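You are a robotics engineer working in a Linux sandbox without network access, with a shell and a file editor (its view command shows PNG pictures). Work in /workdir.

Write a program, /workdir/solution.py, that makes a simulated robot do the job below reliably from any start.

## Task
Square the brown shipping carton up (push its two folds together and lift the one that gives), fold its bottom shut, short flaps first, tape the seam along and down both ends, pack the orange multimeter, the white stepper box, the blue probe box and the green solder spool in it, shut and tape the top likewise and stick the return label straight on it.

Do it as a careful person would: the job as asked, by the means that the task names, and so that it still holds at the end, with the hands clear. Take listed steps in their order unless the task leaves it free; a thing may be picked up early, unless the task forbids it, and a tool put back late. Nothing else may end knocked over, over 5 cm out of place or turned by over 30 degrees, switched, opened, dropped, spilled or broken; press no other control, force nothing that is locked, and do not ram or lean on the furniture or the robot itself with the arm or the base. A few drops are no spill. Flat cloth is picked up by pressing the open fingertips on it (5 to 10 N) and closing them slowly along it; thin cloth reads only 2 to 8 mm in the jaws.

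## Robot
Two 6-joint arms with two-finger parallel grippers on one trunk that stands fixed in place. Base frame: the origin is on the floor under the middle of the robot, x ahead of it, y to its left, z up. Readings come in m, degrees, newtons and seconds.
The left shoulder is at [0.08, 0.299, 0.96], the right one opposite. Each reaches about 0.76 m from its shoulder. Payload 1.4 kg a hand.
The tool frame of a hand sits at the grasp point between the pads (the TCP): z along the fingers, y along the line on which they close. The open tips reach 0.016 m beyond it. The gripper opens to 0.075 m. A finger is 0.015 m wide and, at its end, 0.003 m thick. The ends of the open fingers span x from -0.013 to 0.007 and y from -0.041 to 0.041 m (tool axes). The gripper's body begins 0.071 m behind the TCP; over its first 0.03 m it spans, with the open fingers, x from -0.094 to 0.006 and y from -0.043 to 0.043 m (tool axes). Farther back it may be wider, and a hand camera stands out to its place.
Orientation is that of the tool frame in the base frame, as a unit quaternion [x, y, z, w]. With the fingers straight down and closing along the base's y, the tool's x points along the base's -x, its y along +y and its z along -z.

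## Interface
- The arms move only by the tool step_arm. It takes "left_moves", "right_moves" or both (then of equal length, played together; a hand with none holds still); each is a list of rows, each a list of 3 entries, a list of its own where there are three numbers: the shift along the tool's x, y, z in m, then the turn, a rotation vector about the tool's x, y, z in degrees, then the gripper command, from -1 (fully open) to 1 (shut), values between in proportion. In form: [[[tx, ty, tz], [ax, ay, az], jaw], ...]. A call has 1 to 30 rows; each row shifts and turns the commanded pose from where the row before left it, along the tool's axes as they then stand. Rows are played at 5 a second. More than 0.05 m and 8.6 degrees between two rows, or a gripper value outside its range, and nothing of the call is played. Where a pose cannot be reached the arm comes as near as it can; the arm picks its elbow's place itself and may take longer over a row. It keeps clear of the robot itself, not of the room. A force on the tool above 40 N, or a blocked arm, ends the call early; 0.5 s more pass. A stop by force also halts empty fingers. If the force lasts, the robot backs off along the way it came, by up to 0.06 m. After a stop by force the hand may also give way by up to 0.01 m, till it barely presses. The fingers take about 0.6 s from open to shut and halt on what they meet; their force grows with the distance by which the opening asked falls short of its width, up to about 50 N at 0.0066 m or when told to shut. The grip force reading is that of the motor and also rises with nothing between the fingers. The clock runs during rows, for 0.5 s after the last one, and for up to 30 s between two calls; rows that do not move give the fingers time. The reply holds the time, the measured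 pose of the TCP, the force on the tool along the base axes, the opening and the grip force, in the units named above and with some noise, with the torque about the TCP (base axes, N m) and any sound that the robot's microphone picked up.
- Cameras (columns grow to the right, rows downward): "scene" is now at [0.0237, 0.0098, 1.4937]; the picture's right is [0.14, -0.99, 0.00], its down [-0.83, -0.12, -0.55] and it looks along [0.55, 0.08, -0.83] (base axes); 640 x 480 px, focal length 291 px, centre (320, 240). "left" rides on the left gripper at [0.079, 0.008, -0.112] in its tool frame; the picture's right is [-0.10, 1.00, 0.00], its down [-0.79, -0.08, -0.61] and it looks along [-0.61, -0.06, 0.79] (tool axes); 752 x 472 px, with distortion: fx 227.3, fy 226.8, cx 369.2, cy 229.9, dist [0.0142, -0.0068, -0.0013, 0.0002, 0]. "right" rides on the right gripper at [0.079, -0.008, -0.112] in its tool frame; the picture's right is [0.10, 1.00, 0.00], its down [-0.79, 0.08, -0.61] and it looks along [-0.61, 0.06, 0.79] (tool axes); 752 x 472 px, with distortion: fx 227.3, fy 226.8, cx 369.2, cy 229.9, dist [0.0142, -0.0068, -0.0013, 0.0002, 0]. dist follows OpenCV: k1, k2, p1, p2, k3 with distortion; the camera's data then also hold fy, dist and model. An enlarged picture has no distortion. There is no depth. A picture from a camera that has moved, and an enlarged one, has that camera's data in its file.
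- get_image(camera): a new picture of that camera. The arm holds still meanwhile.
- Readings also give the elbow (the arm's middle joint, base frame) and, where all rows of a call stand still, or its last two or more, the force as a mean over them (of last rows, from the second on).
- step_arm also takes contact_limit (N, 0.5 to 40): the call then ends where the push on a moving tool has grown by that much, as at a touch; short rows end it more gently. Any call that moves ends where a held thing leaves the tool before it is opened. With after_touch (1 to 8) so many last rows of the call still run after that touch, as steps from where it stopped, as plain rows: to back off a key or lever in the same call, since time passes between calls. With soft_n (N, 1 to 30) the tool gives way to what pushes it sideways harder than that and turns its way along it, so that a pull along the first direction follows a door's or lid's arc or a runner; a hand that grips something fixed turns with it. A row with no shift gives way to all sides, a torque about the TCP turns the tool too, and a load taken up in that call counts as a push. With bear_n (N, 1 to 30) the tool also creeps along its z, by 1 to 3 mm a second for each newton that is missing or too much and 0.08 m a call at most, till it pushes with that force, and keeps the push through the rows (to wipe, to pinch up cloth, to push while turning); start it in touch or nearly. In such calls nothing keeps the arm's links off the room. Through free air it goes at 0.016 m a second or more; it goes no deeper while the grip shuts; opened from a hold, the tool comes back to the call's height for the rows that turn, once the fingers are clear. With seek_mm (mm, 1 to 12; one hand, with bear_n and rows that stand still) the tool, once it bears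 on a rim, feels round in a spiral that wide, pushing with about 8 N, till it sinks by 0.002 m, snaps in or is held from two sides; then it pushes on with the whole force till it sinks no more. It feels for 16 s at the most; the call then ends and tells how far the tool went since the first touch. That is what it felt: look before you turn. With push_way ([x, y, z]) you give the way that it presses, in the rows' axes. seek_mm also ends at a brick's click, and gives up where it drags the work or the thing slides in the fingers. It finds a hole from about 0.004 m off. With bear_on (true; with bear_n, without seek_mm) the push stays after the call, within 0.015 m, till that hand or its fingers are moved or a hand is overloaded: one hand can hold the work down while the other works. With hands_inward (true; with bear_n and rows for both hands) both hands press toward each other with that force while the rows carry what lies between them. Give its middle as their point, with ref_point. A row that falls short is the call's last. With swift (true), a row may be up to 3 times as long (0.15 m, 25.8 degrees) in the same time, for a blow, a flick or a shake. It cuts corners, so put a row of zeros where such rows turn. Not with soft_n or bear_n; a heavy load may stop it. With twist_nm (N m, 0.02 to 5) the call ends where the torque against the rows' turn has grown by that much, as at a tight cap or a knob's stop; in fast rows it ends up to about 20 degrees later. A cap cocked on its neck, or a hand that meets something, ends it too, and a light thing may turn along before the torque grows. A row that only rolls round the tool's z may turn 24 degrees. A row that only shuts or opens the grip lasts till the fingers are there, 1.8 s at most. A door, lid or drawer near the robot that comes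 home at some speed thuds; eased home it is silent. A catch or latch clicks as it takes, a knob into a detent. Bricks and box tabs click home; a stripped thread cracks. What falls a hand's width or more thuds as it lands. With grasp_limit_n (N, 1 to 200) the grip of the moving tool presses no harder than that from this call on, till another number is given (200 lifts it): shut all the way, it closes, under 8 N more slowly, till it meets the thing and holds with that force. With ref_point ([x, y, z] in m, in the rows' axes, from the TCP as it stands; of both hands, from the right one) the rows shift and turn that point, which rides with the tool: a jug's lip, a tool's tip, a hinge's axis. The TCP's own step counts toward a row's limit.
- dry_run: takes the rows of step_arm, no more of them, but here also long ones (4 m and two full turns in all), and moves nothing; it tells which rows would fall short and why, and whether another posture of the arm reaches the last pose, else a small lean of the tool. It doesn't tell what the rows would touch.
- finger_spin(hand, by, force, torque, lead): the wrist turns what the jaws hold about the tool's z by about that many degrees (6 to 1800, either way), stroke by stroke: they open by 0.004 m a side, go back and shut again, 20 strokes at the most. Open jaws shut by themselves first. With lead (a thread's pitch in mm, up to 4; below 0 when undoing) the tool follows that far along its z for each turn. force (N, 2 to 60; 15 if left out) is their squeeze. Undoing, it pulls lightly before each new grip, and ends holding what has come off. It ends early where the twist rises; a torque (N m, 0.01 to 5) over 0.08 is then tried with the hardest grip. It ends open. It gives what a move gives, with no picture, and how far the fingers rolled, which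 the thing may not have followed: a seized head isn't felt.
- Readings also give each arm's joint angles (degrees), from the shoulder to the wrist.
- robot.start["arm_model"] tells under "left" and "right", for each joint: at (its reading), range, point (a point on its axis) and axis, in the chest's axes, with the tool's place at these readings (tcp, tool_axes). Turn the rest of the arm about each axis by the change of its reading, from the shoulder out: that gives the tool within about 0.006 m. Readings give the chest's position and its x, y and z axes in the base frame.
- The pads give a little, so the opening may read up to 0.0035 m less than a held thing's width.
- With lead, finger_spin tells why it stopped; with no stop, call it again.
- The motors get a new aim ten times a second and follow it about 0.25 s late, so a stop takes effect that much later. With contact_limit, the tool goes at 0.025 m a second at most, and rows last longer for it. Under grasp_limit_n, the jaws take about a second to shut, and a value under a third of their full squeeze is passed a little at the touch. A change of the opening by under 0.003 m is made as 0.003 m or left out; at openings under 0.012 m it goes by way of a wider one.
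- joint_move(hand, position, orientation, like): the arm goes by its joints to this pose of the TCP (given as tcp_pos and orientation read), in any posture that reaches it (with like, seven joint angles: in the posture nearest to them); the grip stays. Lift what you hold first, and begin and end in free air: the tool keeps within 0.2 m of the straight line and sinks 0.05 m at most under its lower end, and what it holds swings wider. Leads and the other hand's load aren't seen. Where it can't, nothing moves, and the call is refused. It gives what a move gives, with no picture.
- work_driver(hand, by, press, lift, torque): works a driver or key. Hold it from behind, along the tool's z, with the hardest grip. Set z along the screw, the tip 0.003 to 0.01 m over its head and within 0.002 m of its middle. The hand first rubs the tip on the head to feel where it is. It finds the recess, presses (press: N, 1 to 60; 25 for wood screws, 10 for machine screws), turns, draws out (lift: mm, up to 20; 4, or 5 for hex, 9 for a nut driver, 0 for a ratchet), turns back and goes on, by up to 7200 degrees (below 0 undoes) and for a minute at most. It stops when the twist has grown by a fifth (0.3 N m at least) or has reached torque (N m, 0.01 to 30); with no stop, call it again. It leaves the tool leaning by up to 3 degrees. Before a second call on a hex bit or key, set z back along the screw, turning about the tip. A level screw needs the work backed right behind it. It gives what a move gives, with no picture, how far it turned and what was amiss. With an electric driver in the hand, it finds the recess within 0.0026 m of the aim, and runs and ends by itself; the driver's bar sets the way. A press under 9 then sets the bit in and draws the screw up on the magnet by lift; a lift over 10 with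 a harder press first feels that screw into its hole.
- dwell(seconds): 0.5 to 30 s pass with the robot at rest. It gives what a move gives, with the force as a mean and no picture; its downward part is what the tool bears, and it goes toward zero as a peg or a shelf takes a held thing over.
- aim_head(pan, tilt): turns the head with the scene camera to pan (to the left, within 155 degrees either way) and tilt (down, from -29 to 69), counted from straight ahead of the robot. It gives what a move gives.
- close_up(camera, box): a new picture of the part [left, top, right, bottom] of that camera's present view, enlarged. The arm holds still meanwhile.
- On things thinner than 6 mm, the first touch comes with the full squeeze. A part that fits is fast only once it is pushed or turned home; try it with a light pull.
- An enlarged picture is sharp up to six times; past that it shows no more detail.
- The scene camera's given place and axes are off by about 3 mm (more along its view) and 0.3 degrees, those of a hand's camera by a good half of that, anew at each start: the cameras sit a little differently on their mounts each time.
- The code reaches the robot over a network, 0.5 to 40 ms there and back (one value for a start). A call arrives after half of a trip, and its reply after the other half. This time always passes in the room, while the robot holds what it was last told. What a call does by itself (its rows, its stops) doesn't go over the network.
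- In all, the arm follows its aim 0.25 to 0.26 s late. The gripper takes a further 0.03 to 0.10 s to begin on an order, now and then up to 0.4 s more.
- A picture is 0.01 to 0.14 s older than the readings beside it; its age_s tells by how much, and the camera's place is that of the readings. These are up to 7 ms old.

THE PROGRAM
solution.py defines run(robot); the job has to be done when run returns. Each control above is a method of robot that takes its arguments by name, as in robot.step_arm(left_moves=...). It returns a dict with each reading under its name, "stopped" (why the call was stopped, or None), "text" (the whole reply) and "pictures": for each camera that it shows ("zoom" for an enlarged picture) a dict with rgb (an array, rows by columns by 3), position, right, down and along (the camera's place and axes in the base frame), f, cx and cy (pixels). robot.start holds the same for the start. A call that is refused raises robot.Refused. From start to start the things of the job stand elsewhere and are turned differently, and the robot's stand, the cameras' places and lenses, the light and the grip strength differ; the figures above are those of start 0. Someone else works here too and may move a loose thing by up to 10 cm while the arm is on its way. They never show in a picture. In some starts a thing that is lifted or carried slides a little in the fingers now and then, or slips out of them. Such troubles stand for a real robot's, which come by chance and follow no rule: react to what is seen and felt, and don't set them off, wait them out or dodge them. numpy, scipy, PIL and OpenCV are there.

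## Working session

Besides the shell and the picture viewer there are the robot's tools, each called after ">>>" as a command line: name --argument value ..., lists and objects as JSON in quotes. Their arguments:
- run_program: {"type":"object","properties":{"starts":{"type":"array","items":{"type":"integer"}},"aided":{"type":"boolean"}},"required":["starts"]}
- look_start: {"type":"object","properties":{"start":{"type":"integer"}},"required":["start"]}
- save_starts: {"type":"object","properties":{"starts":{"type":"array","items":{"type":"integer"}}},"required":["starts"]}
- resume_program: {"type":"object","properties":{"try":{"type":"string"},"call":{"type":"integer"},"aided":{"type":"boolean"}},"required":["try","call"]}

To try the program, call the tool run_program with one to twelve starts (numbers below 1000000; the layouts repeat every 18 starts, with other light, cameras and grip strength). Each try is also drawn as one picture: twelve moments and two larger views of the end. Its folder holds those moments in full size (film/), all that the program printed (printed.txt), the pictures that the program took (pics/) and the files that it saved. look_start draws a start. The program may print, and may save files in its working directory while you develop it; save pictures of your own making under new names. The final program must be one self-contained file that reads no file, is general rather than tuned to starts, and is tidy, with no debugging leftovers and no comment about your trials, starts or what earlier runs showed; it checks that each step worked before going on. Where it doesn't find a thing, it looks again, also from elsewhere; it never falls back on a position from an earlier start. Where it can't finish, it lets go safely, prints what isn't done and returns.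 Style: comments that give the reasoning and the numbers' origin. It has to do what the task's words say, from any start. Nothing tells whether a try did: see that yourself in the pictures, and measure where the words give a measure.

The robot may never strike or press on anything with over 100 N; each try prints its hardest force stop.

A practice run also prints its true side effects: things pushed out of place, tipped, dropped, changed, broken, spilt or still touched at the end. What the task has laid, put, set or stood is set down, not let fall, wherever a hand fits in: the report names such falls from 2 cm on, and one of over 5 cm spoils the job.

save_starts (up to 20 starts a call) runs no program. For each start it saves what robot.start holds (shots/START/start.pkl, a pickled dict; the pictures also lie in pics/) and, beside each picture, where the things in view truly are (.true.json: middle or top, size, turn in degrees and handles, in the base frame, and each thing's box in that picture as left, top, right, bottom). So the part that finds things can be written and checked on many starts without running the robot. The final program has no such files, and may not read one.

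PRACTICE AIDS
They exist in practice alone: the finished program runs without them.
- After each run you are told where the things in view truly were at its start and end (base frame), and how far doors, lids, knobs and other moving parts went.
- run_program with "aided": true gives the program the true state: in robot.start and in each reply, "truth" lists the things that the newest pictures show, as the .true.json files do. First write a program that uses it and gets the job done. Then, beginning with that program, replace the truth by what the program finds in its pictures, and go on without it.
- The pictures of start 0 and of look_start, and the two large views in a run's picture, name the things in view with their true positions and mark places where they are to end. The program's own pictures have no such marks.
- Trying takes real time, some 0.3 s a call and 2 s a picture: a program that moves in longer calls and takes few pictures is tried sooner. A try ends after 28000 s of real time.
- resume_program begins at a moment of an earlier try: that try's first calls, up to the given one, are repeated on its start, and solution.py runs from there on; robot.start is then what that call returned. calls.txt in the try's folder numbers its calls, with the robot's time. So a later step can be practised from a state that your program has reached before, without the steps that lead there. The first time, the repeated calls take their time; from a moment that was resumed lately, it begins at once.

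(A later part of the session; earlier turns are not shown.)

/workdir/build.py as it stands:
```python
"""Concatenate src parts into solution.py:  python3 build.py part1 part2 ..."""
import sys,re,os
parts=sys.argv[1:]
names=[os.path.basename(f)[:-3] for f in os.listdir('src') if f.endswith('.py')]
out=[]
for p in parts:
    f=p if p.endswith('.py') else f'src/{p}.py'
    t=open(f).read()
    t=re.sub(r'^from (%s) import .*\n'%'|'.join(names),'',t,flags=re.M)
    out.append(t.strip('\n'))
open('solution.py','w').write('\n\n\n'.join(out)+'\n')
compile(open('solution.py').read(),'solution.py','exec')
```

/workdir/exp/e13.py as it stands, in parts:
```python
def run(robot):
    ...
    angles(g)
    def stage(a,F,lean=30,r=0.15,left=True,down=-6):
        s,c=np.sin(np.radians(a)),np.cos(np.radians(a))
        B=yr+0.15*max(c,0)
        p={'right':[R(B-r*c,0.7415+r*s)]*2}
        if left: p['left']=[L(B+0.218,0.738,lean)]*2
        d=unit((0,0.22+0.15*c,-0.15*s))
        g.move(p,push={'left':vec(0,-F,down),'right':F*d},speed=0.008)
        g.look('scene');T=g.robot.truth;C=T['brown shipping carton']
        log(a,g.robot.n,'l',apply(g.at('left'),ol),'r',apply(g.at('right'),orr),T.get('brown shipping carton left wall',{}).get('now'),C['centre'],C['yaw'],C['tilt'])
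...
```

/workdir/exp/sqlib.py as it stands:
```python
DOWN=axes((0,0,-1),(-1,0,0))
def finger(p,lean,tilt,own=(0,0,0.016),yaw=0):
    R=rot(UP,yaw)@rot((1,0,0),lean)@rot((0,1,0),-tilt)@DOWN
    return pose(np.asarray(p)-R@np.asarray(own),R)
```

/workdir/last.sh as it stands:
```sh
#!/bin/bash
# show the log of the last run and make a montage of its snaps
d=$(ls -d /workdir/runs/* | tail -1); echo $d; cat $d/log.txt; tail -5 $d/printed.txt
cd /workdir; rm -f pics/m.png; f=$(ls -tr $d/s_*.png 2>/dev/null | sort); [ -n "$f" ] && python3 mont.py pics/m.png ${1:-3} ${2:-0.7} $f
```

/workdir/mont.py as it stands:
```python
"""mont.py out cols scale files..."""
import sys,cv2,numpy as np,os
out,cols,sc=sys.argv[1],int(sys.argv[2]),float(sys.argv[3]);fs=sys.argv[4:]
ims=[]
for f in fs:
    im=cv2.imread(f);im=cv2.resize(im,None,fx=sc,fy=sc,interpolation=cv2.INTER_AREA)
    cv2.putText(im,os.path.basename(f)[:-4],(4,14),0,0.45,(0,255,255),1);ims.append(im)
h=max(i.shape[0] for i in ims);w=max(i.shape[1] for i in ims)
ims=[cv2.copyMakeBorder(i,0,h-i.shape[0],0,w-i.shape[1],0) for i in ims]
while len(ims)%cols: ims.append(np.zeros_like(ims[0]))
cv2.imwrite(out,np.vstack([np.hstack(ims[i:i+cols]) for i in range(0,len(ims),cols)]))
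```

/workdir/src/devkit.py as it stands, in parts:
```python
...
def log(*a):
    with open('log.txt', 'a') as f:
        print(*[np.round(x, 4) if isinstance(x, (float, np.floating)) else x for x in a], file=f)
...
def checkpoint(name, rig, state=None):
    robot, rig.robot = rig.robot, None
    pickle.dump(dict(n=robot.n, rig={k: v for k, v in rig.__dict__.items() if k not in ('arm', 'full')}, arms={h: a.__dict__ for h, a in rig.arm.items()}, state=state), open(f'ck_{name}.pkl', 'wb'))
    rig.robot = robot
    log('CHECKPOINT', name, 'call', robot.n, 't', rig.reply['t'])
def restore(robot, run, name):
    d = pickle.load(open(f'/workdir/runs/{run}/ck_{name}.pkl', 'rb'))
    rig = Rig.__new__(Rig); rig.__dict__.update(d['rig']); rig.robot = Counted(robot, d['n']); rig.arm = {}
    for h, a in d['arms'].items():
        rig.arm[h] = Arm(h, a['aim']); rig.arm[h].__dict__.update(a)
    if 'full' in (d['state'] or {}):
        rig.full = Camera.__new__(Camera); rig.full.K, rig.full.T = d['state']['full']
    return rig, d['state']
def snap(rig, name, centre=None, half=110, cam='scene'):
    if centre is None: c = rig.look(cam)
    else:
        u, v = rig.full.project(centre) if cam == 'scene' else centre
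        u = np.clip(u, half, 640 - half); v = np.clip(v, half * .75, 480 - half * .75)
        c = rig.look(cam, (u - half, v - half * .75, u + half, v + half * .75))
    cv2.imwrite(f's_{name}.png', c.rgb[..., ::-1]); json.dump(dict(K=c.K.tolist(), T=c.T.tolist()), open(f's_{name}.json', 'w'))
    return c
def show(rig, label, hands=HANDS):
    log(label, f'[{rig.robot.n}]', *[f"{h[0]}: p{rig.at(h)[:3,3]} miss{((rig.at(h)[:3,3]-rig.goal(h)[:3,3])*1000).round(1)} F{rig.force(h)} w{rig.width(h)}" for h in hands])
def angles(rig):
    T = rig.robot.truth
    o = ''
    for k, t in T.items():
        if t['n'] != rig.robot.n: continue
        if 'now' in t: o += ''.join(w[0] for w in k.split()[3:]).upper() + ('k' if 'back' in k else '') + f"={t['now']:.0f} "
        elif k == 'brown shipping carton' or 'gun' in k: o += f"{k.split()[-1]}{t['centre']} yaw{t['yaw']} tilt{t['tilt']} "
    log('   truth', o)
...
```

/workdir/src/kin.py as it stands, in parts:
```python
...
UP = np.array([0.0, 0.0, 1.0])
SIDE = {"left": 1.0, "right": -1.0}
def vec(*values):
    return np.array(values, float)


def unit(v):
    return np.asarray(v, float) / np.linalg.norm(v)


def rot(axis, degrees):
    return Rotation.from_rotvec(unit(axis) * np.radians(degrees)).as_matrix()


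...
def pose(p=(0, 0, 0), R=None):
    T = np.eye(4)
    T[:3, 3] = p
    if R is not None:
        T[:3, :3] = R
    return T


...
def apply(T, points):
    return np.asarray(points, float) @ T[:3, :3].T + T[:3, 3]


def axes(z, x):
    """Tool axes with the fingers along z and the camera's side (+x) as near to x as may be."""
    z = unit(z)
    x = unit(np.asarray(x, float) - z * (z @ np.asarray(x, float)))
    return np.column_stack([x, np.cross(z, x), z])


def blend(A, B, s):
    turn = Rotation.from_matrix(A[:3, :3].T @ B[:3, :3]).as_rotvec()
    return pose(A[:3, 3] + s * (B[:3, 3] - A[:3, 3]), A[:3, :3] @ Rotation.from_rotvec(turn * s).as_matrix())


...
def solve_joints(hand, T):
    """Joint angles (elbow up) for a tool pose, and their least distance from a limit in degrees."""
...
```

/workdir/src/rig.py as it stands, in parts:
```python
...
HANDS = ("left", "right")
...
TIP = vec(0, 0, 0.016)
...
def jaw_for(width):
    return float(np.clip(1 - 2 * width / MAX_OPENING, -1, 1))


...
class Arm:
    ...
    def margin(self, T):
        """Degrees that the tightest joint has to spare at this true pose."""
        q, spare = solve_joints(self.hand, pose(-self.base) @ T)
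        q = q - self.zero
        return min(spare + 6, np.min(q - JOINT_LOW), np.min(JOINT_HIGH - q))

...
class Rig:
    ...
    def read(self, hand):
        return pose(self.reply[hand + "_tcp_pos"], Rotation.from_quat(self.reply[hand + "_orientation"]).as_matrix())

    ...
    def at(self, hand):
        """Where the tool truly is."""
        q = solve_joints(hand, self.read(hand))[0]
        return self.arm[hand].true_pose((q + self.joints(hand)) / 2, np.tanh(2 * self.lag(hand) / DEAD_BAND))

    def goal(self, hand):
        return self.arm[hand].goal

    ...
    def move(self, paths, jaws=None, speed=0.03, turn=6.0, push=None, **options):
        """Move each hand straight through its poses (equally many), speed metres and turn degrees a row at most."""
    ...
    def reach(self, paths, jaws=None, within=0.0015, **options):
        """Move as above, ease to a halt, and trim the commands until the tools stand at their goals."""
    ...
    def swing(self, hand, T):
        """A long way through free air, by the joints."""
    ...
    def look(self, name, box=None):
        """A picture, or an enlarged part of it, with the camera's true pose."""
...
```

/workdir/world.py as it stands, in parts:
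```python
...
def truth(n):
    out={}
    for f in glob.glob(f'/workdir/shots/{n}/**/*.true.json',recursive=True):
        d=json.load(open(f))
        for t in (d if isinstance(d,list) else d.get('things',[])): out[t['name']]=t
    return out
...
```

```bash
cd /workdir; ./last.sh 3 0.7 | sed -e 's/gun\[.*tilt0//' -e 's/[A-Z]*Fk\?=-\?0 //g'
```

```text
/workdir/runs/027_start0
   truth carton[0.487, 0.118, 0.742] yaw-89.0 tilt0 LW=5 BWk=175  
12 86 l [0.4738 0.2214 0.7379] r [ 0.4875 -0.1286  0.7771] 12.7 [0.488, 0.119, 0.742] -88.0 0
20 88 l [0.4746 0.2221 0.7381] r [ 0.4851 -0.1251  0.7959] 20.5 [0.488, 0.118, 0.742] -89.0 0
30 90 l [0.475  0.2228 0.738 ] r [ 0.4756 -0.123   0.8142] 23.1 [0.484, 0.118, 0.746] -91.0 2
45 92 l [0.476  0.214  0.7377] r [ 0.4757 -0.1247  0.8437] 22.5 [0.485, 0.11, 0.755] -91.0 7
  STOPPED call 93 step_arm stopped in row 5 (left hand): the force on the tool passed its limit at 40 N (the readings are from after the stop); the commanded pose is now the measured one
60 94 l [0.4797 0.2107 0.7378] r [ 0.4777 -0.1273  0.8611] 17.5 [0.488, 0.105, 0.765] -91.0 12
  STOPPED call 95 step_arm stopped in row 6 (left hand): the force on the tool passed its limit at 40 N (the readings are from after the stop); the commanded pose is now the measured one
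75 96 l [0.482  0.2073 0.7383] r [ 0.4776 -0.1328  0.8643] 13.8 [0.489, 0.102, 0.768] -92.0 14
  STOPPED call 98 step_arm stopped in row 7 (left hand): the force on the tool passed its limit at 40 N (the readings are from after the stop); the commanded pose is now the measured one
90 99 l [0.4868 0.1915 0.7385] r [ 0.478  -0.1363  0.8683] 3.1 [0.492, 0.082, 0.743] -92.0 1
CHECKPOINT sq90 call 100 t 82.6
  STOPPED call 101 step_arm stopped in row 5 (left hand): the force on the tool passed its limit at 40 N (the readings are from after the stop); the commanded pose is now the measured one
105 102 l [0.4886 0.1817 0.7392] r [ 0.4771 -0.1235  0.8703] 4.1 [0.492, 0.072, 0.742] -92.0 0
  STOPPED call 103 step_arm stopped in row 7 (left hand): the force on the tool passed its limit at 40 N (the readings are from after the stop); the commanded pose is now the measured one
115 104 l [0.4983 0.1545 0.7392] r [ 0.4725 -0.0959  0.8694] 5.0 [0.481, 0.045, 0.742] -88.0 0
   truth carton[0.481, 0.045, 0.742] yaw-88.0 tilt0 LW=5 BWk=175  
125 109 l [0.4789 0.2268 0.8779] r [ 0.4711 -0.0448  0.8554] 5.0 [0.481, 0.045, 0.742] -88.0 0
135 111 l [0.479  0.2269 0.878 ] r [ 0.4714 -0.0254  0.8393] 5.0 [0.481, 0.045, 0.742] -88.0 0
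145 113 l [0.4792 0.2271 0.8784] r [ 0.4701 -0.0084  0.8205] 5.0 [0.481, 0.045, 0.742] -88.0 0
130 116 l [0.4793 0.2271 0.8787] r [ 0.4808 -0.0409  0.8559] 5.0 [0.481, 0.045, 0.742] -88.0 0
115 118 l [0.4794 0.2272 0.8788] r [ 0.4829 -0.0729  0.8777] 5.0 [0.481, 0.045, 0.742] -88.0 0
100 120 l [0.4795 0.2273 0.8789] r [ 0.4834 -0.1111  0.8906] 5.0 [0.481, 0.045, 0.742] -88.0 0
85 122 l [0.4794 0.2275 0.879 ] r [ 0.4825 -0.1373  0.8914] 5.0 [0.481, 0.045, 0.742] -88.0 0
70 124 l [0.4795 0.2275 0.879 ] r [ 0.4812 -0.1372  0.8817] 5.0 [0.481, 0.045, 0.742] -88.0 0
   truth carton[0.481, 0.045, 0.742] yaw-88.0 tilt0 LW=5 BWk=175  
CHECKPOINT sq call 127 t 101.7
```

View /workdir/pics/m.png

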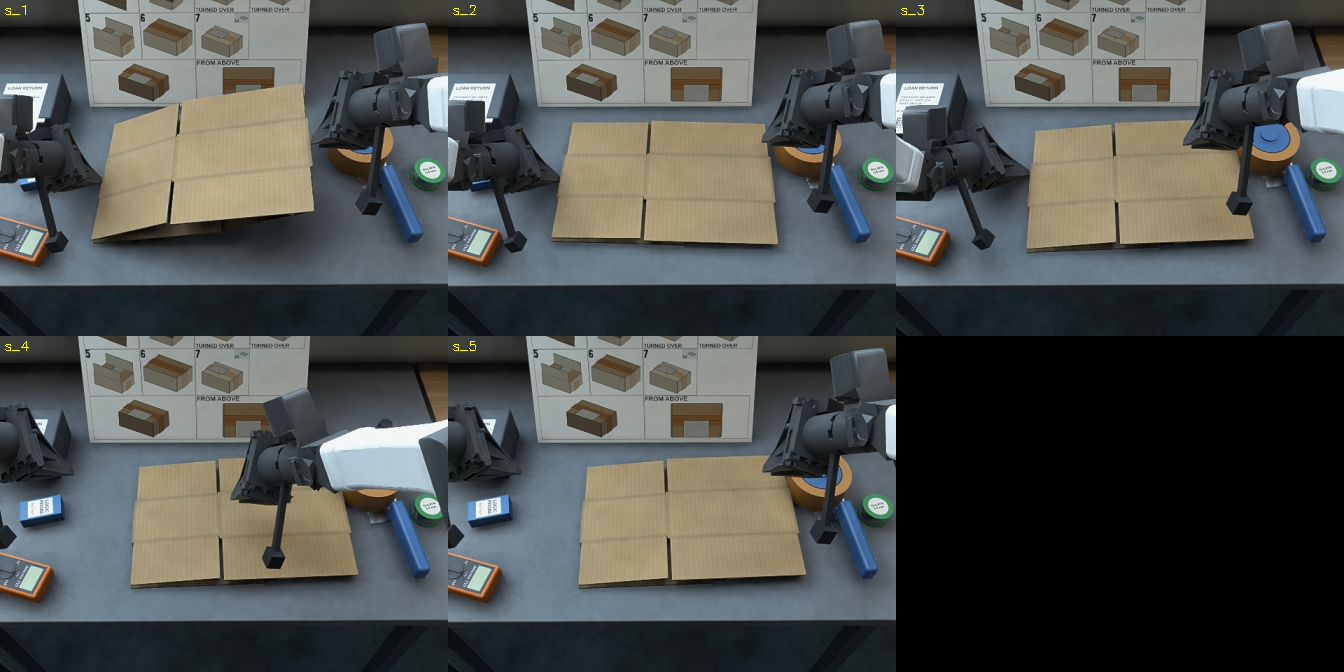

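```bash
cd /workdir; python3 - <<'EOF'
t=open('exp/e13.py').read()
i=t.index("    def stage")
t=t[:i]+'''    yl=apply(g.at('left'),ol)[1]-0.001;B=yl-0.2085
    log('yl',yl,apply(g.at('right'),orr))
    def stage(a,F,B,Lp=None,r=0.15,down=0,ld=-6):
        s,c=np.sin(np.radians(a)),np.cos(np.radians(a))
        p={'right':[R(B-r*c,0.7415+r*s)]*2}
        if Lp is not None: p['left']=[Lp]*2
        d=unit((0,0.22+0.15*c,-0.15*s))
        g.move(p,push={'left':vec(0,-F*d[1]*0.7,ld),'right':F*d-down*UP},speed=0.008)
        g.look('scene');T=g.robot.truth;C=T['brown shipping carton']
        log(a,g.robot.n,'l',apply(g.at('left'),ol),'r',apply(g.at('right'),orr),T.get('brown shipping carton left wall',{}).get('now'),C['centre'],C['yaw'],C['tilt'])
    for a,F in ((12,16),(20,13),(30,9),(45,7),(60,5),(75,4),(90,4)): stage(a,F,B,L(yl,0.738))
    snap(g,'1',Cc,130)
    checkpoint('sq90',g,st)
    stage(90,3,B,L(yl+0.003,0.738),ld=0);stage(90,3,B,L(yl+0.002,0.75),ld=0)
    stage(90,3,B-0.11,L(yl-0.11,0.75),ld=0);snap(g,'2',Cc,130);B-=0.11
    stage(92,2,B,down=5)
    g.move({'left':[L(yl-0.09,0.77),L(0.22,0.87,30)]},push={'left':Z});g.look('scene');angles(g)
    for a in (105,120,135,145): stage(a,2,B,down=4)
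    snap(g,'4',Cc,130)
    for a in (130,115,100,85,70): stage(a,0,B)
    snap(g,'5',Cc,130)
    g.robot.dwell(seconds=20);g.look('scene');angles(g)
    checkpoint('sq',g,st)
'''
open('exp/e13.py','w').write(t)
EOF
python3 build.py kin rig calib devkit exp/sqlib.py exp/e13.py
```

```text
(no output)
```

>>> resume_program --try "008_start0" --call 69 --aided true

```text
start 0: the program ran to its end; ended at 128 s after 63 calls; force stops 1, the hardest at 40 N; side effects: none; picture: runs/028_start0/film.png
truly, at the start (base frame, m): brown shipping carton middle [0.487, 0.125, 0.742], turned -90.0 degrees; orange multimeter middle [0.372, 0.333, 0.755], turned 164.0 degrees; brown shipping carton inside top [0.447, 0.125, 0.818], turned -90.0 degrees; white stepper box middle [0.362, 0.445, 0.759], turned -40.0 degrees; blue probe box middle [0.495, 0.316, 0.752], turned -167.0 degrees; green solder spool middle [0.492, -0.36, 0.754], turned -75.0 degrees; return label middle [0.597, 0.36, 0.815], turned -90.0 degrees; brown shipping carton back bottom flap middle [0.403, -0.025, 0.751], turned to 0.0 degrees (shut 90.0, open 0.0); brown shipping carton left bottom flap middle [0.407, 0.16, 0.748], turned to 0.0 degrees (shut 90.0, open 0.0); brown shipping carton front bottom flap middle [0.403, 0.125, 0.742], turned to 0.0 degrees (shut 90.0, open 0.0); brown shipping carton back wall middle [0.487, -0.025, 0.751], turned to 178.0 degrees (shut 90.0, open 0.0); brown shipping carton left wall middle [0.487, 0.16, 0.748], turned to 2.0 degrees (shut 90.0, open 0.0); brown shipping carton left top flap middle [0.567, 0.16, 0.748], turned to 0.0 degrees (shut 90.0, open 0.0); brown shipping carton back top flap middle [0.571, -0.025, 0.751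], turned to 0.0 degrees (shut 90.0, open 0.0); white sleeve middle [0.399, 0.586, 0.762], turned 90.0 degrees; label feeder middle [0.623, 0.36, 0.777], turned -90.0 degrees
truly, at the end (base frame, m): brown shipping carton middle [0.501, 0.023, 0.742], turned -89.0 degrees; orange multimeter middle [0.372, 0.333, 0.755], turned 164.0 degrees; brown shipping carton inside top [0.461, 0.022, 0.818], turned -89.0 degrees; white stepper box middle [0.362, 0.445, 0.759], turned -40.0 degrees; blue probe box middle [0.495, 0.316, 0.752], turned -167.0 degrees; green solder spool middle [0.492, -0.36, 0.754], turned -75.0 degrees; brown shipping carton right wall middle [0.504, -0.097, 0.818], turned to 84.3 degrees (shut 90.0, open 0.0); brown shipping carton right bottom flap middle [0.424, -0.099, 0.818], turned to -0.0 degrees (shut 90.0, open 0.0); brown shipping carton left wall middle [0.498, 0.127, 0.819], turned to 84.3 degrees (shut 90.0, open 0.0); brown shipping carton left bottom flap middle [0.418, 0.125, 0.819], turned to 0.0 degrees (shut 90.0, open 0.0); brown shipping carton right top flap middle [0.584, -0.095, 0.818], turned to -0.0 degrees (shut 90.0, open 0.0); brown shipping carton left top flap middle [0.578, 0.129, 0.819], turned to 0.0 degrees (shut 90.0, open 0.0); blue tape gun middle [0.511, -0.261, 0.769], turned 10.0 degrees; brown shipping carton back wall middle [0.501, 0.008, 0.895], turned to 95.7 degrees (shut 90.0, open 0.0); brown shipping carton back bottom flap middle [0.417, 0.006, 0.895], turned to 0.0 degrees (shut 90.0, open 0.0); brown shipping carton back top flap middle [0.585, 0.01, 0.895], turned to 0.0 degrees (shut 90.0, open 0.0)
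truly, parts that move: brown shipping carton back bottom flap turns from 90 (shut) to 0 (open) degrees: 0 at the start, 0 to 0 on the way, 0 at the end; brown shipping carton left bottom flap turns from 90 (shut) to 0 (open) degrees: 0 at the start, 0 to 0 on the way, 0 at the end; brown shipping carton front bottom flap turns from 90 (shut) to 0 (open) degrees: 0 at the start, 0 to 0.1 on the way, 0.1 at the end; brown shipping carton back wall turns from 90 (shut) to 0 (open) degrees: 178 at the start, 45 to 178 on the way, 95.7 at the end; brown shipping carton left wall turns from 90 (shut) to 0 (open) degrees: 2 at the start, 2 to 135 on the way, 84.3 at the end; brown shipping carton left top flap turns from 90 (shut) to 0 (open) degrees: 0 at the start, 0 to 0 on the way, 0 at the end; brown shipping carton back top flap turns from 90 (shut) to 0 (open) degrees: 0 at the start, 0 to 0 on the way, 0 at the end; brown shipping carton front top flap turns from 90 (shut) to 0 (open) degrees: 0 at the start, 0 to 0 on the way, 0 at the end
```

```bash
cd /workdir; ./last.sh 2 0.9 | sed -e 's/gun\[.*tilt0//' -e 's/[A-Z]*Fk\?=-\?0 //g'
```

```text
/workdir/runs/028_start0
  STOPPED call 80 step_arm stopped in row 4 (right hand): the force on the tool passed its limit at 40 N (the readings are from after the stop); the commanded pose is now the measured one
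   truth carton[0.487, 0.123, 0.742] yaw-89.0 tilt0 LW=7 BWk=173  
yl 0.2265 [ 0.4807 -0.1273  0.7621]
12 86 l [0.476  0.2273 0.7381] r [ 0.4823 -0.1241  0.7769] 12.6 [0.487, 0.123, 0.742] -89.0 0
20 88 l [0.4759 0.2282 0.7378] r [ 0.4832 -0.1184  0.7982] 21.3 [0.487, 0.123, 0.742] -89.0 0
30 90 l [0.4765 0.2295 0.7379] r [ 0.4845 -0.1065  0.8248] 33.1 [0.487, 0.123, 0.742] -89.0 0
45 92 l [0.4764 0.23   0.7378] r [ 0.4853 -0.08    0.8565] 49.6 [0.488, 0.122, 0.742] -89.0 0
60 94 l [0.4766 0.2302 0.7377] r [ 0.4827 -0.051   0.876 ] 63.6 [0.487, 0.122, 0.742] -89.0 0
75 96 l [0.4766 0.2304 0.7376] r [ 0.4807 -0.0179  0.8879] 77.4 [0.486, 0.121, 0.743] -90.0 0
90 98 l [0.4762 0.2304 0.7374] r [0.4806 0.0194 0.8924] 92.3 [0.486, 0.121, 0.743] -90.0 1
CHECKPOINT sq90 call 99 t 83.2
90 101 l [0.4759 0.2305 0.7385] r [0.4807 0.0193 0.8927] 92.3 [0.486, 0.121, 0.743] -89.0 1
90 103 l [0.476  0.2312 0.7454] r [0.4804 0.0197 0.8923] 93.7 [0.485, 0.121, 0.746] -89.0 2
90 105 l [0.4766 0.114  0.7493] r [ 0.4853 -0.0952  0.8926] 96.7 [0.488, 0.003, 0.749] -88.0 4
92 108 l [0.4768 0.1148 0.7483] r [ 0.4849 -0.0935  0.8908] 96.9 [0.488, 0.003, 0.748] -89.0 3
   truth carton[0.488, 0.004, 0.742] yaw-89.0 tilt0 LW=95 BWk=85 RW=95 
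105 112 l [0.4842 0.2208 0.874 ] r [ 0.4796 -0.0527  0.8828] 109.8 [0.488, 0.004, 0.742] -89.0 0
120 114 l [0.4846 0.2208 0.8747] r [ 0.4745 -0.0138  0.8627] 127.0 [0.488, 0.004, 0.742] -89.0 0
135 116 l [0.4847 0.2209 0.875 ] r [0.4805 0.0091 0.8486] 135.0 [0.491, 0.009, 0.742] -89.0 0
145 118 l [0.4847 0.2213 0.875 ] r [0.4942 0.0326 0.848 ] 135.0 [0.504, 0.032, 0.742] -88.0 0
130 121 l [0.485  0.2212 0.8755] r [0.4855 0.0069 0.8628] 127.9 [0.501, 0.023, 0.742] -89.0 0
115 123 l [0.4851 0.2212 0.8756] r [ 0.4889 -0.0298  0.8829] 111.8 [0.501, 0.023, 0.742] -89.0 0
100 125 l [0.4855 0.2212 0.8763] r [ 0.4876 -0.07    0.8921] 96.3 [0.501, 0.023, 0.742] -89.0 0
85 127 l [0.4856 0.2211 0.8765] r [ 0.4854 -0.1105  0.8911] 84.3 [0.501, 0.023, 0.742] -89.0 0
70 129 l [0.4857 0.2212 0.8766] r [ 0.4842 -0.148   0.8833] 84.3 [0.501, 0.023, 0.742] -89.0 0
   truth carton[0.501, 0.023, 0.742] yaw-89.0 tilt0 LW=84 BWk=96  RW=84 
CHECKPOINT sq call 132 t 107.4
```

View /workdir/pics/m.png

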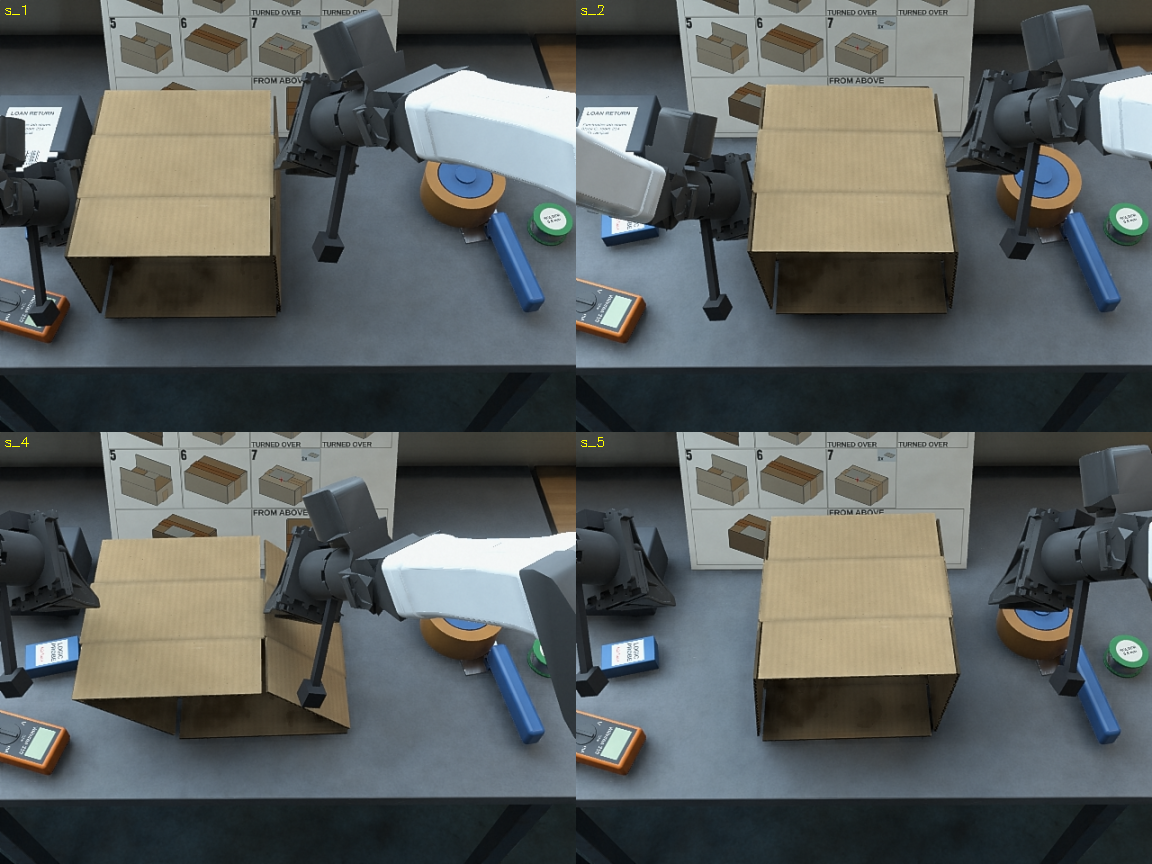

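```bash
cd /workdir; cat world.py; cat > exp/boxlib.py <<'EOF'
HALF_L,HALF_W,WALL=0.1135,0.0785,0.091
def frame(x,y,yaw): return pose((x,y,0.738),rot(UP,yaw))
def clasp(hand,centre,pitch,lean=45,out=0.0):
    """tool pose in the box's frame: open fingertips on the end wall, camera towards the box"""
    s=SIDE[hand]
    R=rot((0,1,0),pitch)@axes((np.cos(np.radians(lean)),-s*np.sin(np.radians(lean)),0),(0,-s,0))
    return pose(vec(centre[0],s*(HALF_L+out),centre[1])-R@vec(0.004,0,0.015),R)
def tbox(g):
    g.look('scene');T={k[len('brown shipping carton '):] or 'front wall':t for k,t in g.robot.truth.items() if t['n']==g.robot.n and k.startswith('brown')}
    return T
def tlog(g,label=''):
    T=tbox(g);f=T.get('front wall')
    log(label,g.robot.n,f and (f['centre'],f['yaw'],f['tilt']),' '.join(''.join(w[0] if w!='back' else 'k' for w in k.split())+f"={t['now']:.0f}" for k,t in T.items() if 'now' in t and abs(t['now'])>1))
    return T
EOF
cat > t5.py <<'EOF'
import sys;sys.path.insert(0,'src')
from body import *
np.set_printoptions(precision=3,suppress=True,linewidth=170)
exec(open('exp/boxlib.py').read())
for lean in (45,55):
  for x,z,p in ((0.52,0.11,5),(0.45,0.11,5),(0.38,0.11,5),(0.45,0.16,50),(0.50,0.122,95),(0.45,0.122,95),(0.40,0.122,95),(0.45,0.06,95),(0.50,0.06,95),(0.45,0.122,85)):
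    o=[]
    for yaw in (0,20):
      for h in HANDS:
        T=frame(x,0.02,yaw)@clasp(h,(0,z),p,lean);q,m=solve_joints(h,T);o.append(f'{q.round(0)} {m:.0f}' if yaw==0 and h=='left' else f'{m:.0f}')
    print(lean,x,z,p,*o)
EOF
python3 t5.py
```

```text
from dev import *
from body import *
def truth(n):
    out={}
    for f in glob.glob(f'/workdir/shots/{n}/**/*.true.json',recursive=True):
        d=json.load(open(f))
        for t in (d if isinstance(d,list) else d.get('things',[])): out[t['name']]=t
    return out
def blocks(n):
    t=truth(n);B=[]
    for k in ('orange multimeter','white stepper box','blue probe box','green solder spool','label feeder','return label'):
        if k in t: B.append(Block(k,pose(t[k]['centre'],rot(UP,t[k]['yaw'])),t[k]['size']))
    if 'blue tape gun' in t:
        g=t['blue tape gun'];R=rot(UP,g['yaw']);G=pose(vec(*g['centre'])+R@vec(-0.0794,-0.0124,0),R)
        B+=[Block('handle',G,(0.125,0.022,0.028)),Block('roll',G@pose((0.123,0.027,0)),(0.108,0.108,0.054),0.054),Block('roller',G@pose((0.21,-0.02,0)),(0.07,0.05,0.056))]
    return B
def report(hand,T,B,w=0.0):
    b=arm_balls(hand,T,w);d=sorted((round(1000*k.distance(b).min()),k.name) for k in B)
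    return f'm{solve_joints(hand,T)[1]:.0f} q{solve_joints(hand,T)[0].round(0)} {d[:2]} low{(b[:,2]-b[:,3]).min():.3f}'
45 0.52 0.11 5 [  1.  56. 126. -86.  46.  90.] 2 2 -18 25
45 0.45 0.11 5 [   1.   54.  142. -101.   46.   90.] -13 -13 -38 11
45 0.38 0.11 5 [   1.   59.  157. -121.   46.   90.] -33 -32 -67 -4
45 0.45 0.16 50 [  1.  19. 131. -11.  45.  91.] 27 20 4 35
45 0.5 0.122 95 [ 1. 50. 77. 57. 45. 91.] 27 20 -4 -51
45 0.45 0.122 95 [ 1. 40. 96. 48. 45. 91.] 27 19 -4 1
45 0.4 0.122 95 [  1.  31. 111.  42.  45.  91.] 27 18 -5 17
45 0.45 0.06 95 [ 1. 48. 98. 38. 45. 91.] 27 19 -4 10
45 0.5 0.06 95 [ 1. 57. 79. 48. 45. 91.] 27 20 -4 -47
45 0.45 0.122 85 [  1.  35. 105.  34.  45.  91.] 27 19 -4 19
55 0.52 0.11 5 [ -1.  58. 118. -81.  34.  90.] 7 7 -15 16
55 0.45 0.11 5 [ -2.  55. 135. -95.  33.  90.] -7 -8 -33 17
55 0.38 0.11 5 [  -2.   56.  151. -112.   33.   90.] -24 -25 -60 5
55 0.45 0.16 50 [ -2.  26. 126. -11.  34.  88.] 30 22 4 25
55 0.5 0.122 95 [-1. 53. 78. 55. 35. 88.] 30 21 -7 -57
55 0.45 0.122 95 [-1. 44. 97. 46. 35. 88.] 30 20 -7 -5
55 0.4 0.122 95 [ -2.  36. 112.  39.  35.  87.] 31 19 -8 13
55 0.45 0.06 95 [-1. 53. 97. 37. 35. 88.] 30 20 -7 2
55 0.5 0.06 95 [-1. 61. 79. 46. 35. 88.] 30 21 -7 -57
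55 0.45 0.122 85 [ -1.  40. 105.  33.  35.  88.] 30 20 -6 12
```

```bash
cd /workdir; cat >> exp/boxlib.py <<'EOF'
def quarter(g,W0,W1,h0,h1,at,p0=22,lean=48,width=0.05,F=6):
    """h0,h1: height of the walls' centre before and after; at: contact (x,z) from that centre"""
    own={h:clasp(h,at,p0,lean) for h in HANDS}
    C0,C1=W0@pose((0,0,h0)),W1@pose((0,0,h1))
    off=lambda C,d:{h:C@clasp(h,at,p0,lean,d) for h in HANDS}
    for h in HANDS:
        g.arm[h].push_at=TIP
        g.swing(h,pose((0,0,0.12))@off(C0,0.04)[h])
    g.move({h:pose((0,0,0.03))@T for h,T in off(C0,0.03).items()},{h:jaw_for(width) for h in HANDS})
    g.reach(off(C0,0.015))
    sq=lambda C,F:{h:-SIDE[h]*F*C[:3,1] for h in HANDS}
    g.move(off(C0,0),speed=0.004);g.move({h:[T]*4 for h,T in off(C0,0).items()},push=sq(C0,F));show(g,'clasped');tlog(g)
    path=[]
    for s in np.linspace(0,1,13):
        C=blend(C0,C1,s);a=np.radians(90*s)
        C[2,3]+=0.012+0.055*np.sin(2*a)**0.7 if 0<s<1 else 0.012
        path.append(C@pose((0,0,0),rot((0,1,0),90*s)))
    log('margin',[round(min(g.arm[h].margin(C@own[h]) for h in HANDS)) for C in path])
    g.move({h:[C@own[h] for C in path[:7]] for h in HANDS},speed=0.01,turn=4);show(g,'mid');tlog(g);snap(g,f'{g.robot.n}',C0[:3,3],140)
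    g.move({h:[C@own[h] for C in path[7:]] for h in HANDS},speed=0.01,turn=4,push=sq(C1,F));show(g,'turned');tlog(g)
    C=C1@pose((0,0,-0.002),rot((0,1,0),90))
    g.move({h:[C@own[h]]*2 for h in HANDS},speed=0.004);show(g,'down');tlog(g);snap(g,f'{g.robot.n}',C0[:3,3],140)
    g.move({h:[C@own[h]]*4 for h in HANDS},push=sq(C1,0))
    g.move(off(C,0.025),speed=0.008);tlog(g,'free')
    g.move({h:pose((0,0,0.12))@T for h,T in off(C,0.05).items()})
EOF
cat > exp/e15.py <<'EOF'
def run(robot):
    g,st=restore(robot,'028_start0','sq')
    g.move({'right':pose((0,-0.03,0.08))@g.goal('right')})
    quarter(g,frame(0.496,0.016,1),frame(0.44,0.02,0),0.0785,0.122,(0,0.03))
    snap(g,'z',vec(0.45,0,0.85),140)
    checkpoint('up',g,st)
EOF
python3 build.py kin rig calib devkit exp/sqlib.py exp/boxlib.py exp/e15.py
```

```text
(no output)
```

>>> resume_program --try "028_start0" --call 132 --aided true

```text
start 0: the program ran to its end; ended at 153 s after 24 calls; force stops 1, the hardest at 40 N; side effects: none; picture: runs/029_start0/film.png
truly, at the start (base frame, m): brown shipping carton middle [0.487, 0.125, 0.742], turned -90.0 degrees; orange multimeter middle [0.372, 0.333, 0.755], turned 164.0 degrees; brown shipping carton inside top [0.447, 0.125, 0.818], turned -90.0 degrees; white stepper box middle [0.362, 0.445, 0.759], turned -40.0 degrees; blue probe box middle [0.495, 0.316, 0.752], turned -167.0 degrees; green solder spool middle [0.492, -0.36, 0.754], turned -75.0 degrees; return label middle [0.597, 0.36, 0.815], turned -90.0 degrees; brown shipping carton back bottom flap middle [0.403, -0.025, 0.751], turned to 0.0 degrees (shut 90.0, open 0.0); brown shipping carton left bottom flap middle [0.407, 0.16, 0.748], turned to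 0.0 degrees (shut 90.0, open 0.0); brown shipping carton front bottom flap middle [0.403, 0.125, 0.742], turned to 0.0 degrees (shut 90.0, open 0.0); brown shipping carton back wall middle [0.487, -0.025, 0.751], turned to 178.0 degrees (shut 90.0, open 0.0); brown shipping carton left wall middle [0.487, 0.16, 0.748], turned to 2.0 degrees (shut 90.0, open 0.0); brown shipping carton left top flap middle [0.567, 0.16, 0.748], turned to 0.0 degrees (shut 90.0, open 0.0); brown shipping carton back top flap middle [0.571, -0.025, 0.751], turned to 0.0 degrees (shut 90.0, open 0.0); white sleeve middle [0.399, 0.586, 0.762], turned 90.0 degrees; label feeder middle [0.623, 0.36, 0.777], turned -90.0 degrees
truly, at the end (base frame, m): brown shipping carton middle [0.477, 0.073, 0.742], turned -94.0 degrees; orange multimeter middle [0.372, 0.333, 0.755], turned 164.0 degrees; brown shipping carton inside top [0.437, 0.076, 0.818], turned -94.0 degrees; white stepper box middle [0.362, 0.445, 0.759], turned -40.0 degrees; blue probe box middle [0.495, 0.316, 0.752], turned -167.0 degrees; green solder spool middle [0.492, -0.36, 0.754], turned -75.0 degrees; return label middle [0.597, 0.36, 0.815], turned -90.0 degrees; brown shipping carton left wall middle [0.485, 0.177, 0.819], turned to 84.7 degrees (shut 90.0, open 0.0); brown shipping carton left top flap middle [0.565, 0.171, 0.819], turned to 0.0 degrees (shut 90.0, open 0.0); brown shipping carton back wall middle [0.476, 0.059, 0.895], turned to 95.3 degrees (shut 90.0, open 0.0); brown shipping carton back top flap middle [0.559, 0.052, 0.895], turned to 0.0 degrees (shut 90.0, open 0.0); brown shipping carton left bottom flap middle [0.405, 0.183, 0.819], turned to 0.0 degrees (shut 90.0, open 0.0); brown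 shipping carton back bottom flap middle [0.392, 0.065, 0.895], turned to 0.0 degrees (shut 90.0, open 0.0); brown shipping carton right top flap middle [0.547, -0.052, 0.818], turned to -0.0 degrees (shut 90.0, open 0.0); brown shipping carton right wall middle [0.468, -0.046, 0.818], turned to 84.7 degrees (shut 90.0, open 0.0); blue tape gun middle [0.511, -0.26, 0.769], turned 10.0 degrees
truly, parts that move: brown shipping carton back bottom flap turns from 90 (shut) to 0 (open) degrees: 0 at the start, 0 to 0 on the way, 0 at the end; brown shipping carton left bottom flap turns from 90 (shut) to 0 (open) degrees: 0 at the start, 0 to 0 on the way, 0 at the end; brown shipping carton front bottom flap turns from 90 (shut) to 0 (open) degrees: 0 at the start, 0 to 0.5 on the way, 0.5 at the end; brown shipping carton back wall turns from 90 (shut) to 0 (open) degrees: 178 at the start, 45 to 178 on the way, 95.3 at the end; brown shipping carton left wall turns from 90 (shut) to 0 (open) degrees: 2 at the start, 2 to 135 on the way, 84.7 at the end; brown shipping carton left top flap turns from 90 (shut) to 0 (open) degrees: 0 at the start, 0 to 0 on the way, 0 at the end; brown shipping carton back top flap turns from 90 (shut) to 0 (open) degrees: 0 at the start, 0 to 0 on the way, 0 at the end; brown shipping carton front top flap turns from 90 (shut) to 0 (open) degrees: 0 at the start, 0 to 1 on the way, 1 at the end
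```

```bash
cd /workdir; ./last.sh 3 0.7
```

```text
/workdir/runs/029_start0
clasped [142] l: p[0.4886 0.1423 0.8496] miss[ 1.3 -0.9  0.5] F[-3.9  8.1  5. ] w0.0504 r: p[ 0.4939 -0.1104  0.8504] miss[2.2 1.  1.2] F[-0.3 -7.5  5.1] w0.0504
 143 ([0.505, 0.015, 0.742], -89.0, 0) lw=90 kw=90
margin [18, 24, 23, 22, 22, 21, 21, 20, 20, 20, 20, 20, 19]
mid [144] l: p[0.4826 0.1345 0.9437] miss[ -2.8 -11.   10.7] F[-7.2 -1.5  0.3] w0.0504 r: p[ 0.4786 -0.0897  0.9429] miss[-9.  19.5  9.9] F[-10.3   0.6  -1.1] w0.0503
 145 ([0.476, 0.072, 0.742], -95.0, 0) lw=75 kw=105
turned [147] l: p[0.4811 0.1313 0.9085] miss[  8.4 -16.1  30. ] F[-8.9 -1.3  4.1] w0.0503 r: p[ 0.4772 -0.0922  0.9083] miss[ 4.5 15.2 29.7] F[-11.9  -0.8   3.8] w0.0501
 148 ([0.476, 0.072, 0.742], -95.0, 0) lw=73 kw=107 rw=73
down [149] l: p[0.4814 0.1289 0.9056] miss[  8.8 -18.4  41. ] F[-0.7  0.3 10. ] w0.0503 r: p[ 0.479  -0.0966  0.9058] miss[ 6.3 10.8 41.2] F[-1.  -3.5 10.9] w0.0498
 150 ([0.476, 0.072, 0.742], -95.0, 0) lw=71 kw=109 rw=71
free 154 ([0.477, 0.072, 0.742], -94.0, 0) lw=83 kw=97 rw=83
CHECKPOINT up call 156 t 153.2
```

View /workdir/pics/m.png

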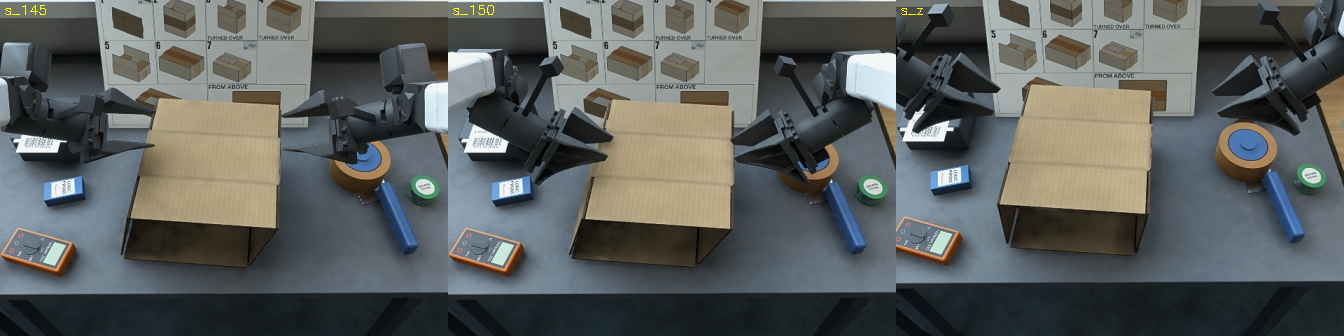

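```bash
cd /workdir; python3 - <<'EOF'
t=open('exp/boxlib.py').read()
t=t.replace("""    g.move({h:[C@own[h] for C in path[:7]] for h in HANDS},speed=0.01,turn=4);show(g,'mid');tlog(g);snap(g,f'{g.robot.n}',C0[:3,3],140)
""","""    for C in path[:7]:
        g.move({h:C@own[h] for h in HANDS},speed=0.01,turn=4);show(g,'mid');tlog(g);snap(g,f'{g.robot.n}',C0[:3,3],120)
    return
""")
open('exp/boxlib2.py','w').write(t)
EOF
python3 build.py kin rig calib devkit exp/sqlib.py exp/boxlib2.py exp/e15.py
```

```text
(no output)
```

>>> resume_program --try "028_start0" --call 132 --aided true

```text
start 0: the program ran to its end; ended at 148 s after 33 calls; force stops 0; side effects: none; picture: runs/030_start0/film.png
truly, at the start (base frame, m): brown shipping carton middle [0.487, 0.125, 0.742], turned -90.0 degrees; orange multimeter middle [0.372, 0.333, 0.755], turned 164.0 degrees; brown shipping carton inside top [0.447, 0.125, 0.818], turned -90.0 degrees; white stepper box middle [0.362, 0.445, 0.759], turned -40.0 degrees; blue probe box middle [0.495, 0.316, 0.752], turned -167.0 degrees; green solder spool middle [0.492, -0.36, 0.754], turned -75.0 degrees; return label middle [0.597, 0.36, 0.815], turned -90.0 degrees; brown shipping carton back bottom flap middle [0.403, -0.025, 0.751], turned to 0.0 degrees (shut 90.0, open 0.0); brown shipping carton left bottom flap middle [0.407, 0.16, 0.748], turned to 0.0 degrees (shut 90.0, open 0.0); brown shipping carton front bottom flap middle [0.403, 0.125, 0.742], turned to 0.0 degrees (shut 90.0, open 0.0); brown shipping carton back wall middle [0.487, -0.025, 0.751], turned to 178.0 degrees (shut 90.0, open 0.0); brown shipping carton left wall middle [0.487, 0.16, 0.748], turned to 2.0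 degrees (shut 90.0, open 0.0); brown shipping carton left top flap middle [0.567, 0.16, 0.748], turned to 0.0 degrees (shut 90.0, open 0.0); brown shipping carton back top flap middle [0.571, -0.025, 0.751], turned to 0.0 degrees (shut 90.0, open 0.0); white sleeve middle [0.399, 0.586, 0.762], turned 90.0 degrees; label feeder middle [0.623, 0.36, 0.777], turned -90.0 degrees
truly, at the end (base frame, m): brown shipping carton middle [0.495, 0.009, 0.742], turned -91.0 degrees; orange multimeter middle [0.372, 0.333, 0.755], turned 164.0 degrees; white stepper box middle [0.362, 0.445, 0.759], turned -40.0 degrees; blue probe box middle [0.495, 0.316, 0.752], turned -167.0 degrees; green solder spool middle [0.492, -0.36, 0.754], turned -75.0 degrees; return label middle [0.597, 0.36, 0.815], turned -90.0 degrees; brown shipping carton back wall middle [0.495, 0.0, 0.895], turned to 93.6 degrees (shut 90.0, open 0.0); brown shipping carton back bottom flap middle [0.411, 0.002, 0.895], turned to 0.0 degrees (shut 90.0, open 0.0); brown shipping carton right wall middle [0.492, -0.107, 0.818], turned to 86.4 degrees (shut 90.0, open 0.0); brown shipping carton left wall middle [0.497, 0.116, 0.819], turned to 86.4 degrees (shut 90.0, open 0.0); brown shipping carton right bottom flap middle [0.413, -0.106, 0.818], turned to -0.0 degrees (shut 90.0, open 0.0); brown shipping carton back top flap middle [0.578, -0.002, 0.895], turned to 0.0 degrees (shut 90.0, open 0.0); brown shipping carton left bottom flap middle [0.417, 0.118, 0.819], turned to 0.0 degrees (shut 90.0, open 0.0); brown shipping carton right top flap middle [0.572, -0.109, 0.818], turned to -0.0 degrees (shut 90.0, open 0.0); brown shipping carton left top flap middle [0.577, 0.115, 0.819], turned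 to 0.0 degrees (shut 90.0, open 0.0); brown shipping carton front bottom flap middle [0.411, 0.011, 0.742], turned to 0.5 degrees (shut 90.0, open 0.0)
truly, parts that move: brown shipping carton back bottom flap turns from 90 (shut) to 0 (open) degrees: 0 at the start, 0 to 0 on the way, 0 at the end; brown shipping carton left bottom flap turns from 90 (shut) to 0 (open) degrees: 0 at the start, 0 to 0 on the way, 0 at the end; brown shipping carton front bottom flap turns from 90 (shut) to 0 (open) degrees: 0 at the start, 0 to 0.5 on the way, 0.5 at the end; brown shipping carton back wall turns from 90 (shut) to 0 (open) degrees: 178 at the start, 66.7 to 178 on the way, 93.6 at the end; brown shipping carton left wall turns from 90 (shut) to 0 (open) degrees: 2 at the start, 2 to 113.3 on the way, 86.4 at the end; brown shipping carton left top flap turns from 90 (shut) to 0 (open) degrees: 0 at the start, 0 to 0 on the way, 0 at the end; brown shipping carton back top flap turns from 90 (shut) to 0 (open) degrees: 0 at the start, 0 to 0 on the way, 0 at the end; brown shipping carton right wall turns from 90 (shut) to 0 (open) degrees: 84.3 at the start, 84.3 to 113.3 on the way, 86.4 at the end
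```

```bash
cd /workdir; ./last.sh 4 0.55
```

```text
/workdir/runs/030_start0
clasped [142] l: p[0.4879 0.1421 0.8495] miss[ 0.7 -1.   0.3] F[-4.   7.7  5.1] w0.0504 r: p[ 0.4922 -0.1118  0.85  ] miss[ 0.5 -0.4  0.9] F[-1.5 -6.8  3.5] w0.0503
 143 ([0.507, 0.016, 0.742], -86.0, 0) rw=89 lw=89 kw=91
margin [18, 24, 23, 22, 22, 21, 21, 20, 20, 20, 20, 20, 19]
mid [144] l: p[0.4855 0.1422 0.8569] miss[-1.7 -1.  -4.3] F[ 3.3  6.4 -7.4] w0.0504 r: p[ 0.4922 -0.1112  0.8598] miss[ 0.5  0.2 -1.4] F[ 5.4 -6.3 -6.7] w0.0503
 145 ([0.501, 0.015, 0.746], -87.0, 1) rw=90 lw=90 kw=90
mid [147] l: p[0.4887 0.1414 0.8919] miss[ 1.6 -2.2  5.2] F[-0.9  3.7 -5.8] w0.0504 r: p[ 0.492  -0.108   0.8899] miss[0.8 3.  3.2] F[-1.5 -5.4 -4.6] w0.0503
 148 ([0.496, 0.012, 0.763], -91.0, 11) rw=102 lw=102 kw=78
mid [150] l: p[0.4888 0.1399 0.9129] miss[ 1.9 -4.1 10. ] F[-0.1  0.8 -6.6] w0.0504 r: p[ 0.4873 -0.0988  0.9127] miss[-3.4 11.8  9.8] F[-0.9 -3.1 -4.9] w0.0503
 151 ([0.502, 0.01, 0.778], -95.0, 20) rw=113 lw=113 kw=67
mid [153] l: p[0.4841 0.1391 0.9211] miss[-2.7 -5.3  5.9] F[-0.6  0.4 -4.8] w0.0504 r: p[ 0.4827 -0.096   0.9254] miss[-7.4 14.2 10.2] F[-0.2 -2.5 -3.6] w0.0503
 154 ([0.497, 0.008, 0.772], -92.0, 16) rw=108 lw=108 kw=72
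mid [156] l: p[0.485  0.1369 0.9344] miss[-1.5 -7.9 10.2] F[ 0.  -1.  -5.9] w0.0504 r: p[ 0.4814 -0.0915  0.9335] miss[-8.1 18.4  9.2] F[ 0.5 -1.1 -4.7] w0.0503
 157 ([0.495, 0.009, 0.742], -91.0, 0) rw=87 lw=87 kw=93
mid [159] l: p[0.4836 0.1364 0.9406] miss[-2.5 -8.8 10.4] F[-7.6 -0.5 -0.2] w0.0504 r: p[ 0.4794 -0.0912  0.9382] miss[-9.2 18.3  8. ] F[-8.3 -0.8 -0.3] w0.0503
 160 ([0.495, 0.009, 0.742], -91.0, 0) rw=86 lw=86 kw=94
mid [162] l: p[0.4825 0.1365 0.942 ] miss[-2.9 -8.9  9. ] F[-8.6 -0.6 -0.3] w0.0504 r: p[ 0.4789 -0.0908  0.9432] miss[-8.7 18.4 10.2] F[-8.1  0.6 -0.4] w0.0503
 163 ([0.495, 0.009, 0.742], -91.0, 0) rw=86 lw=86 kw=94
CHECKPOINT up call 165 t 148.0
```

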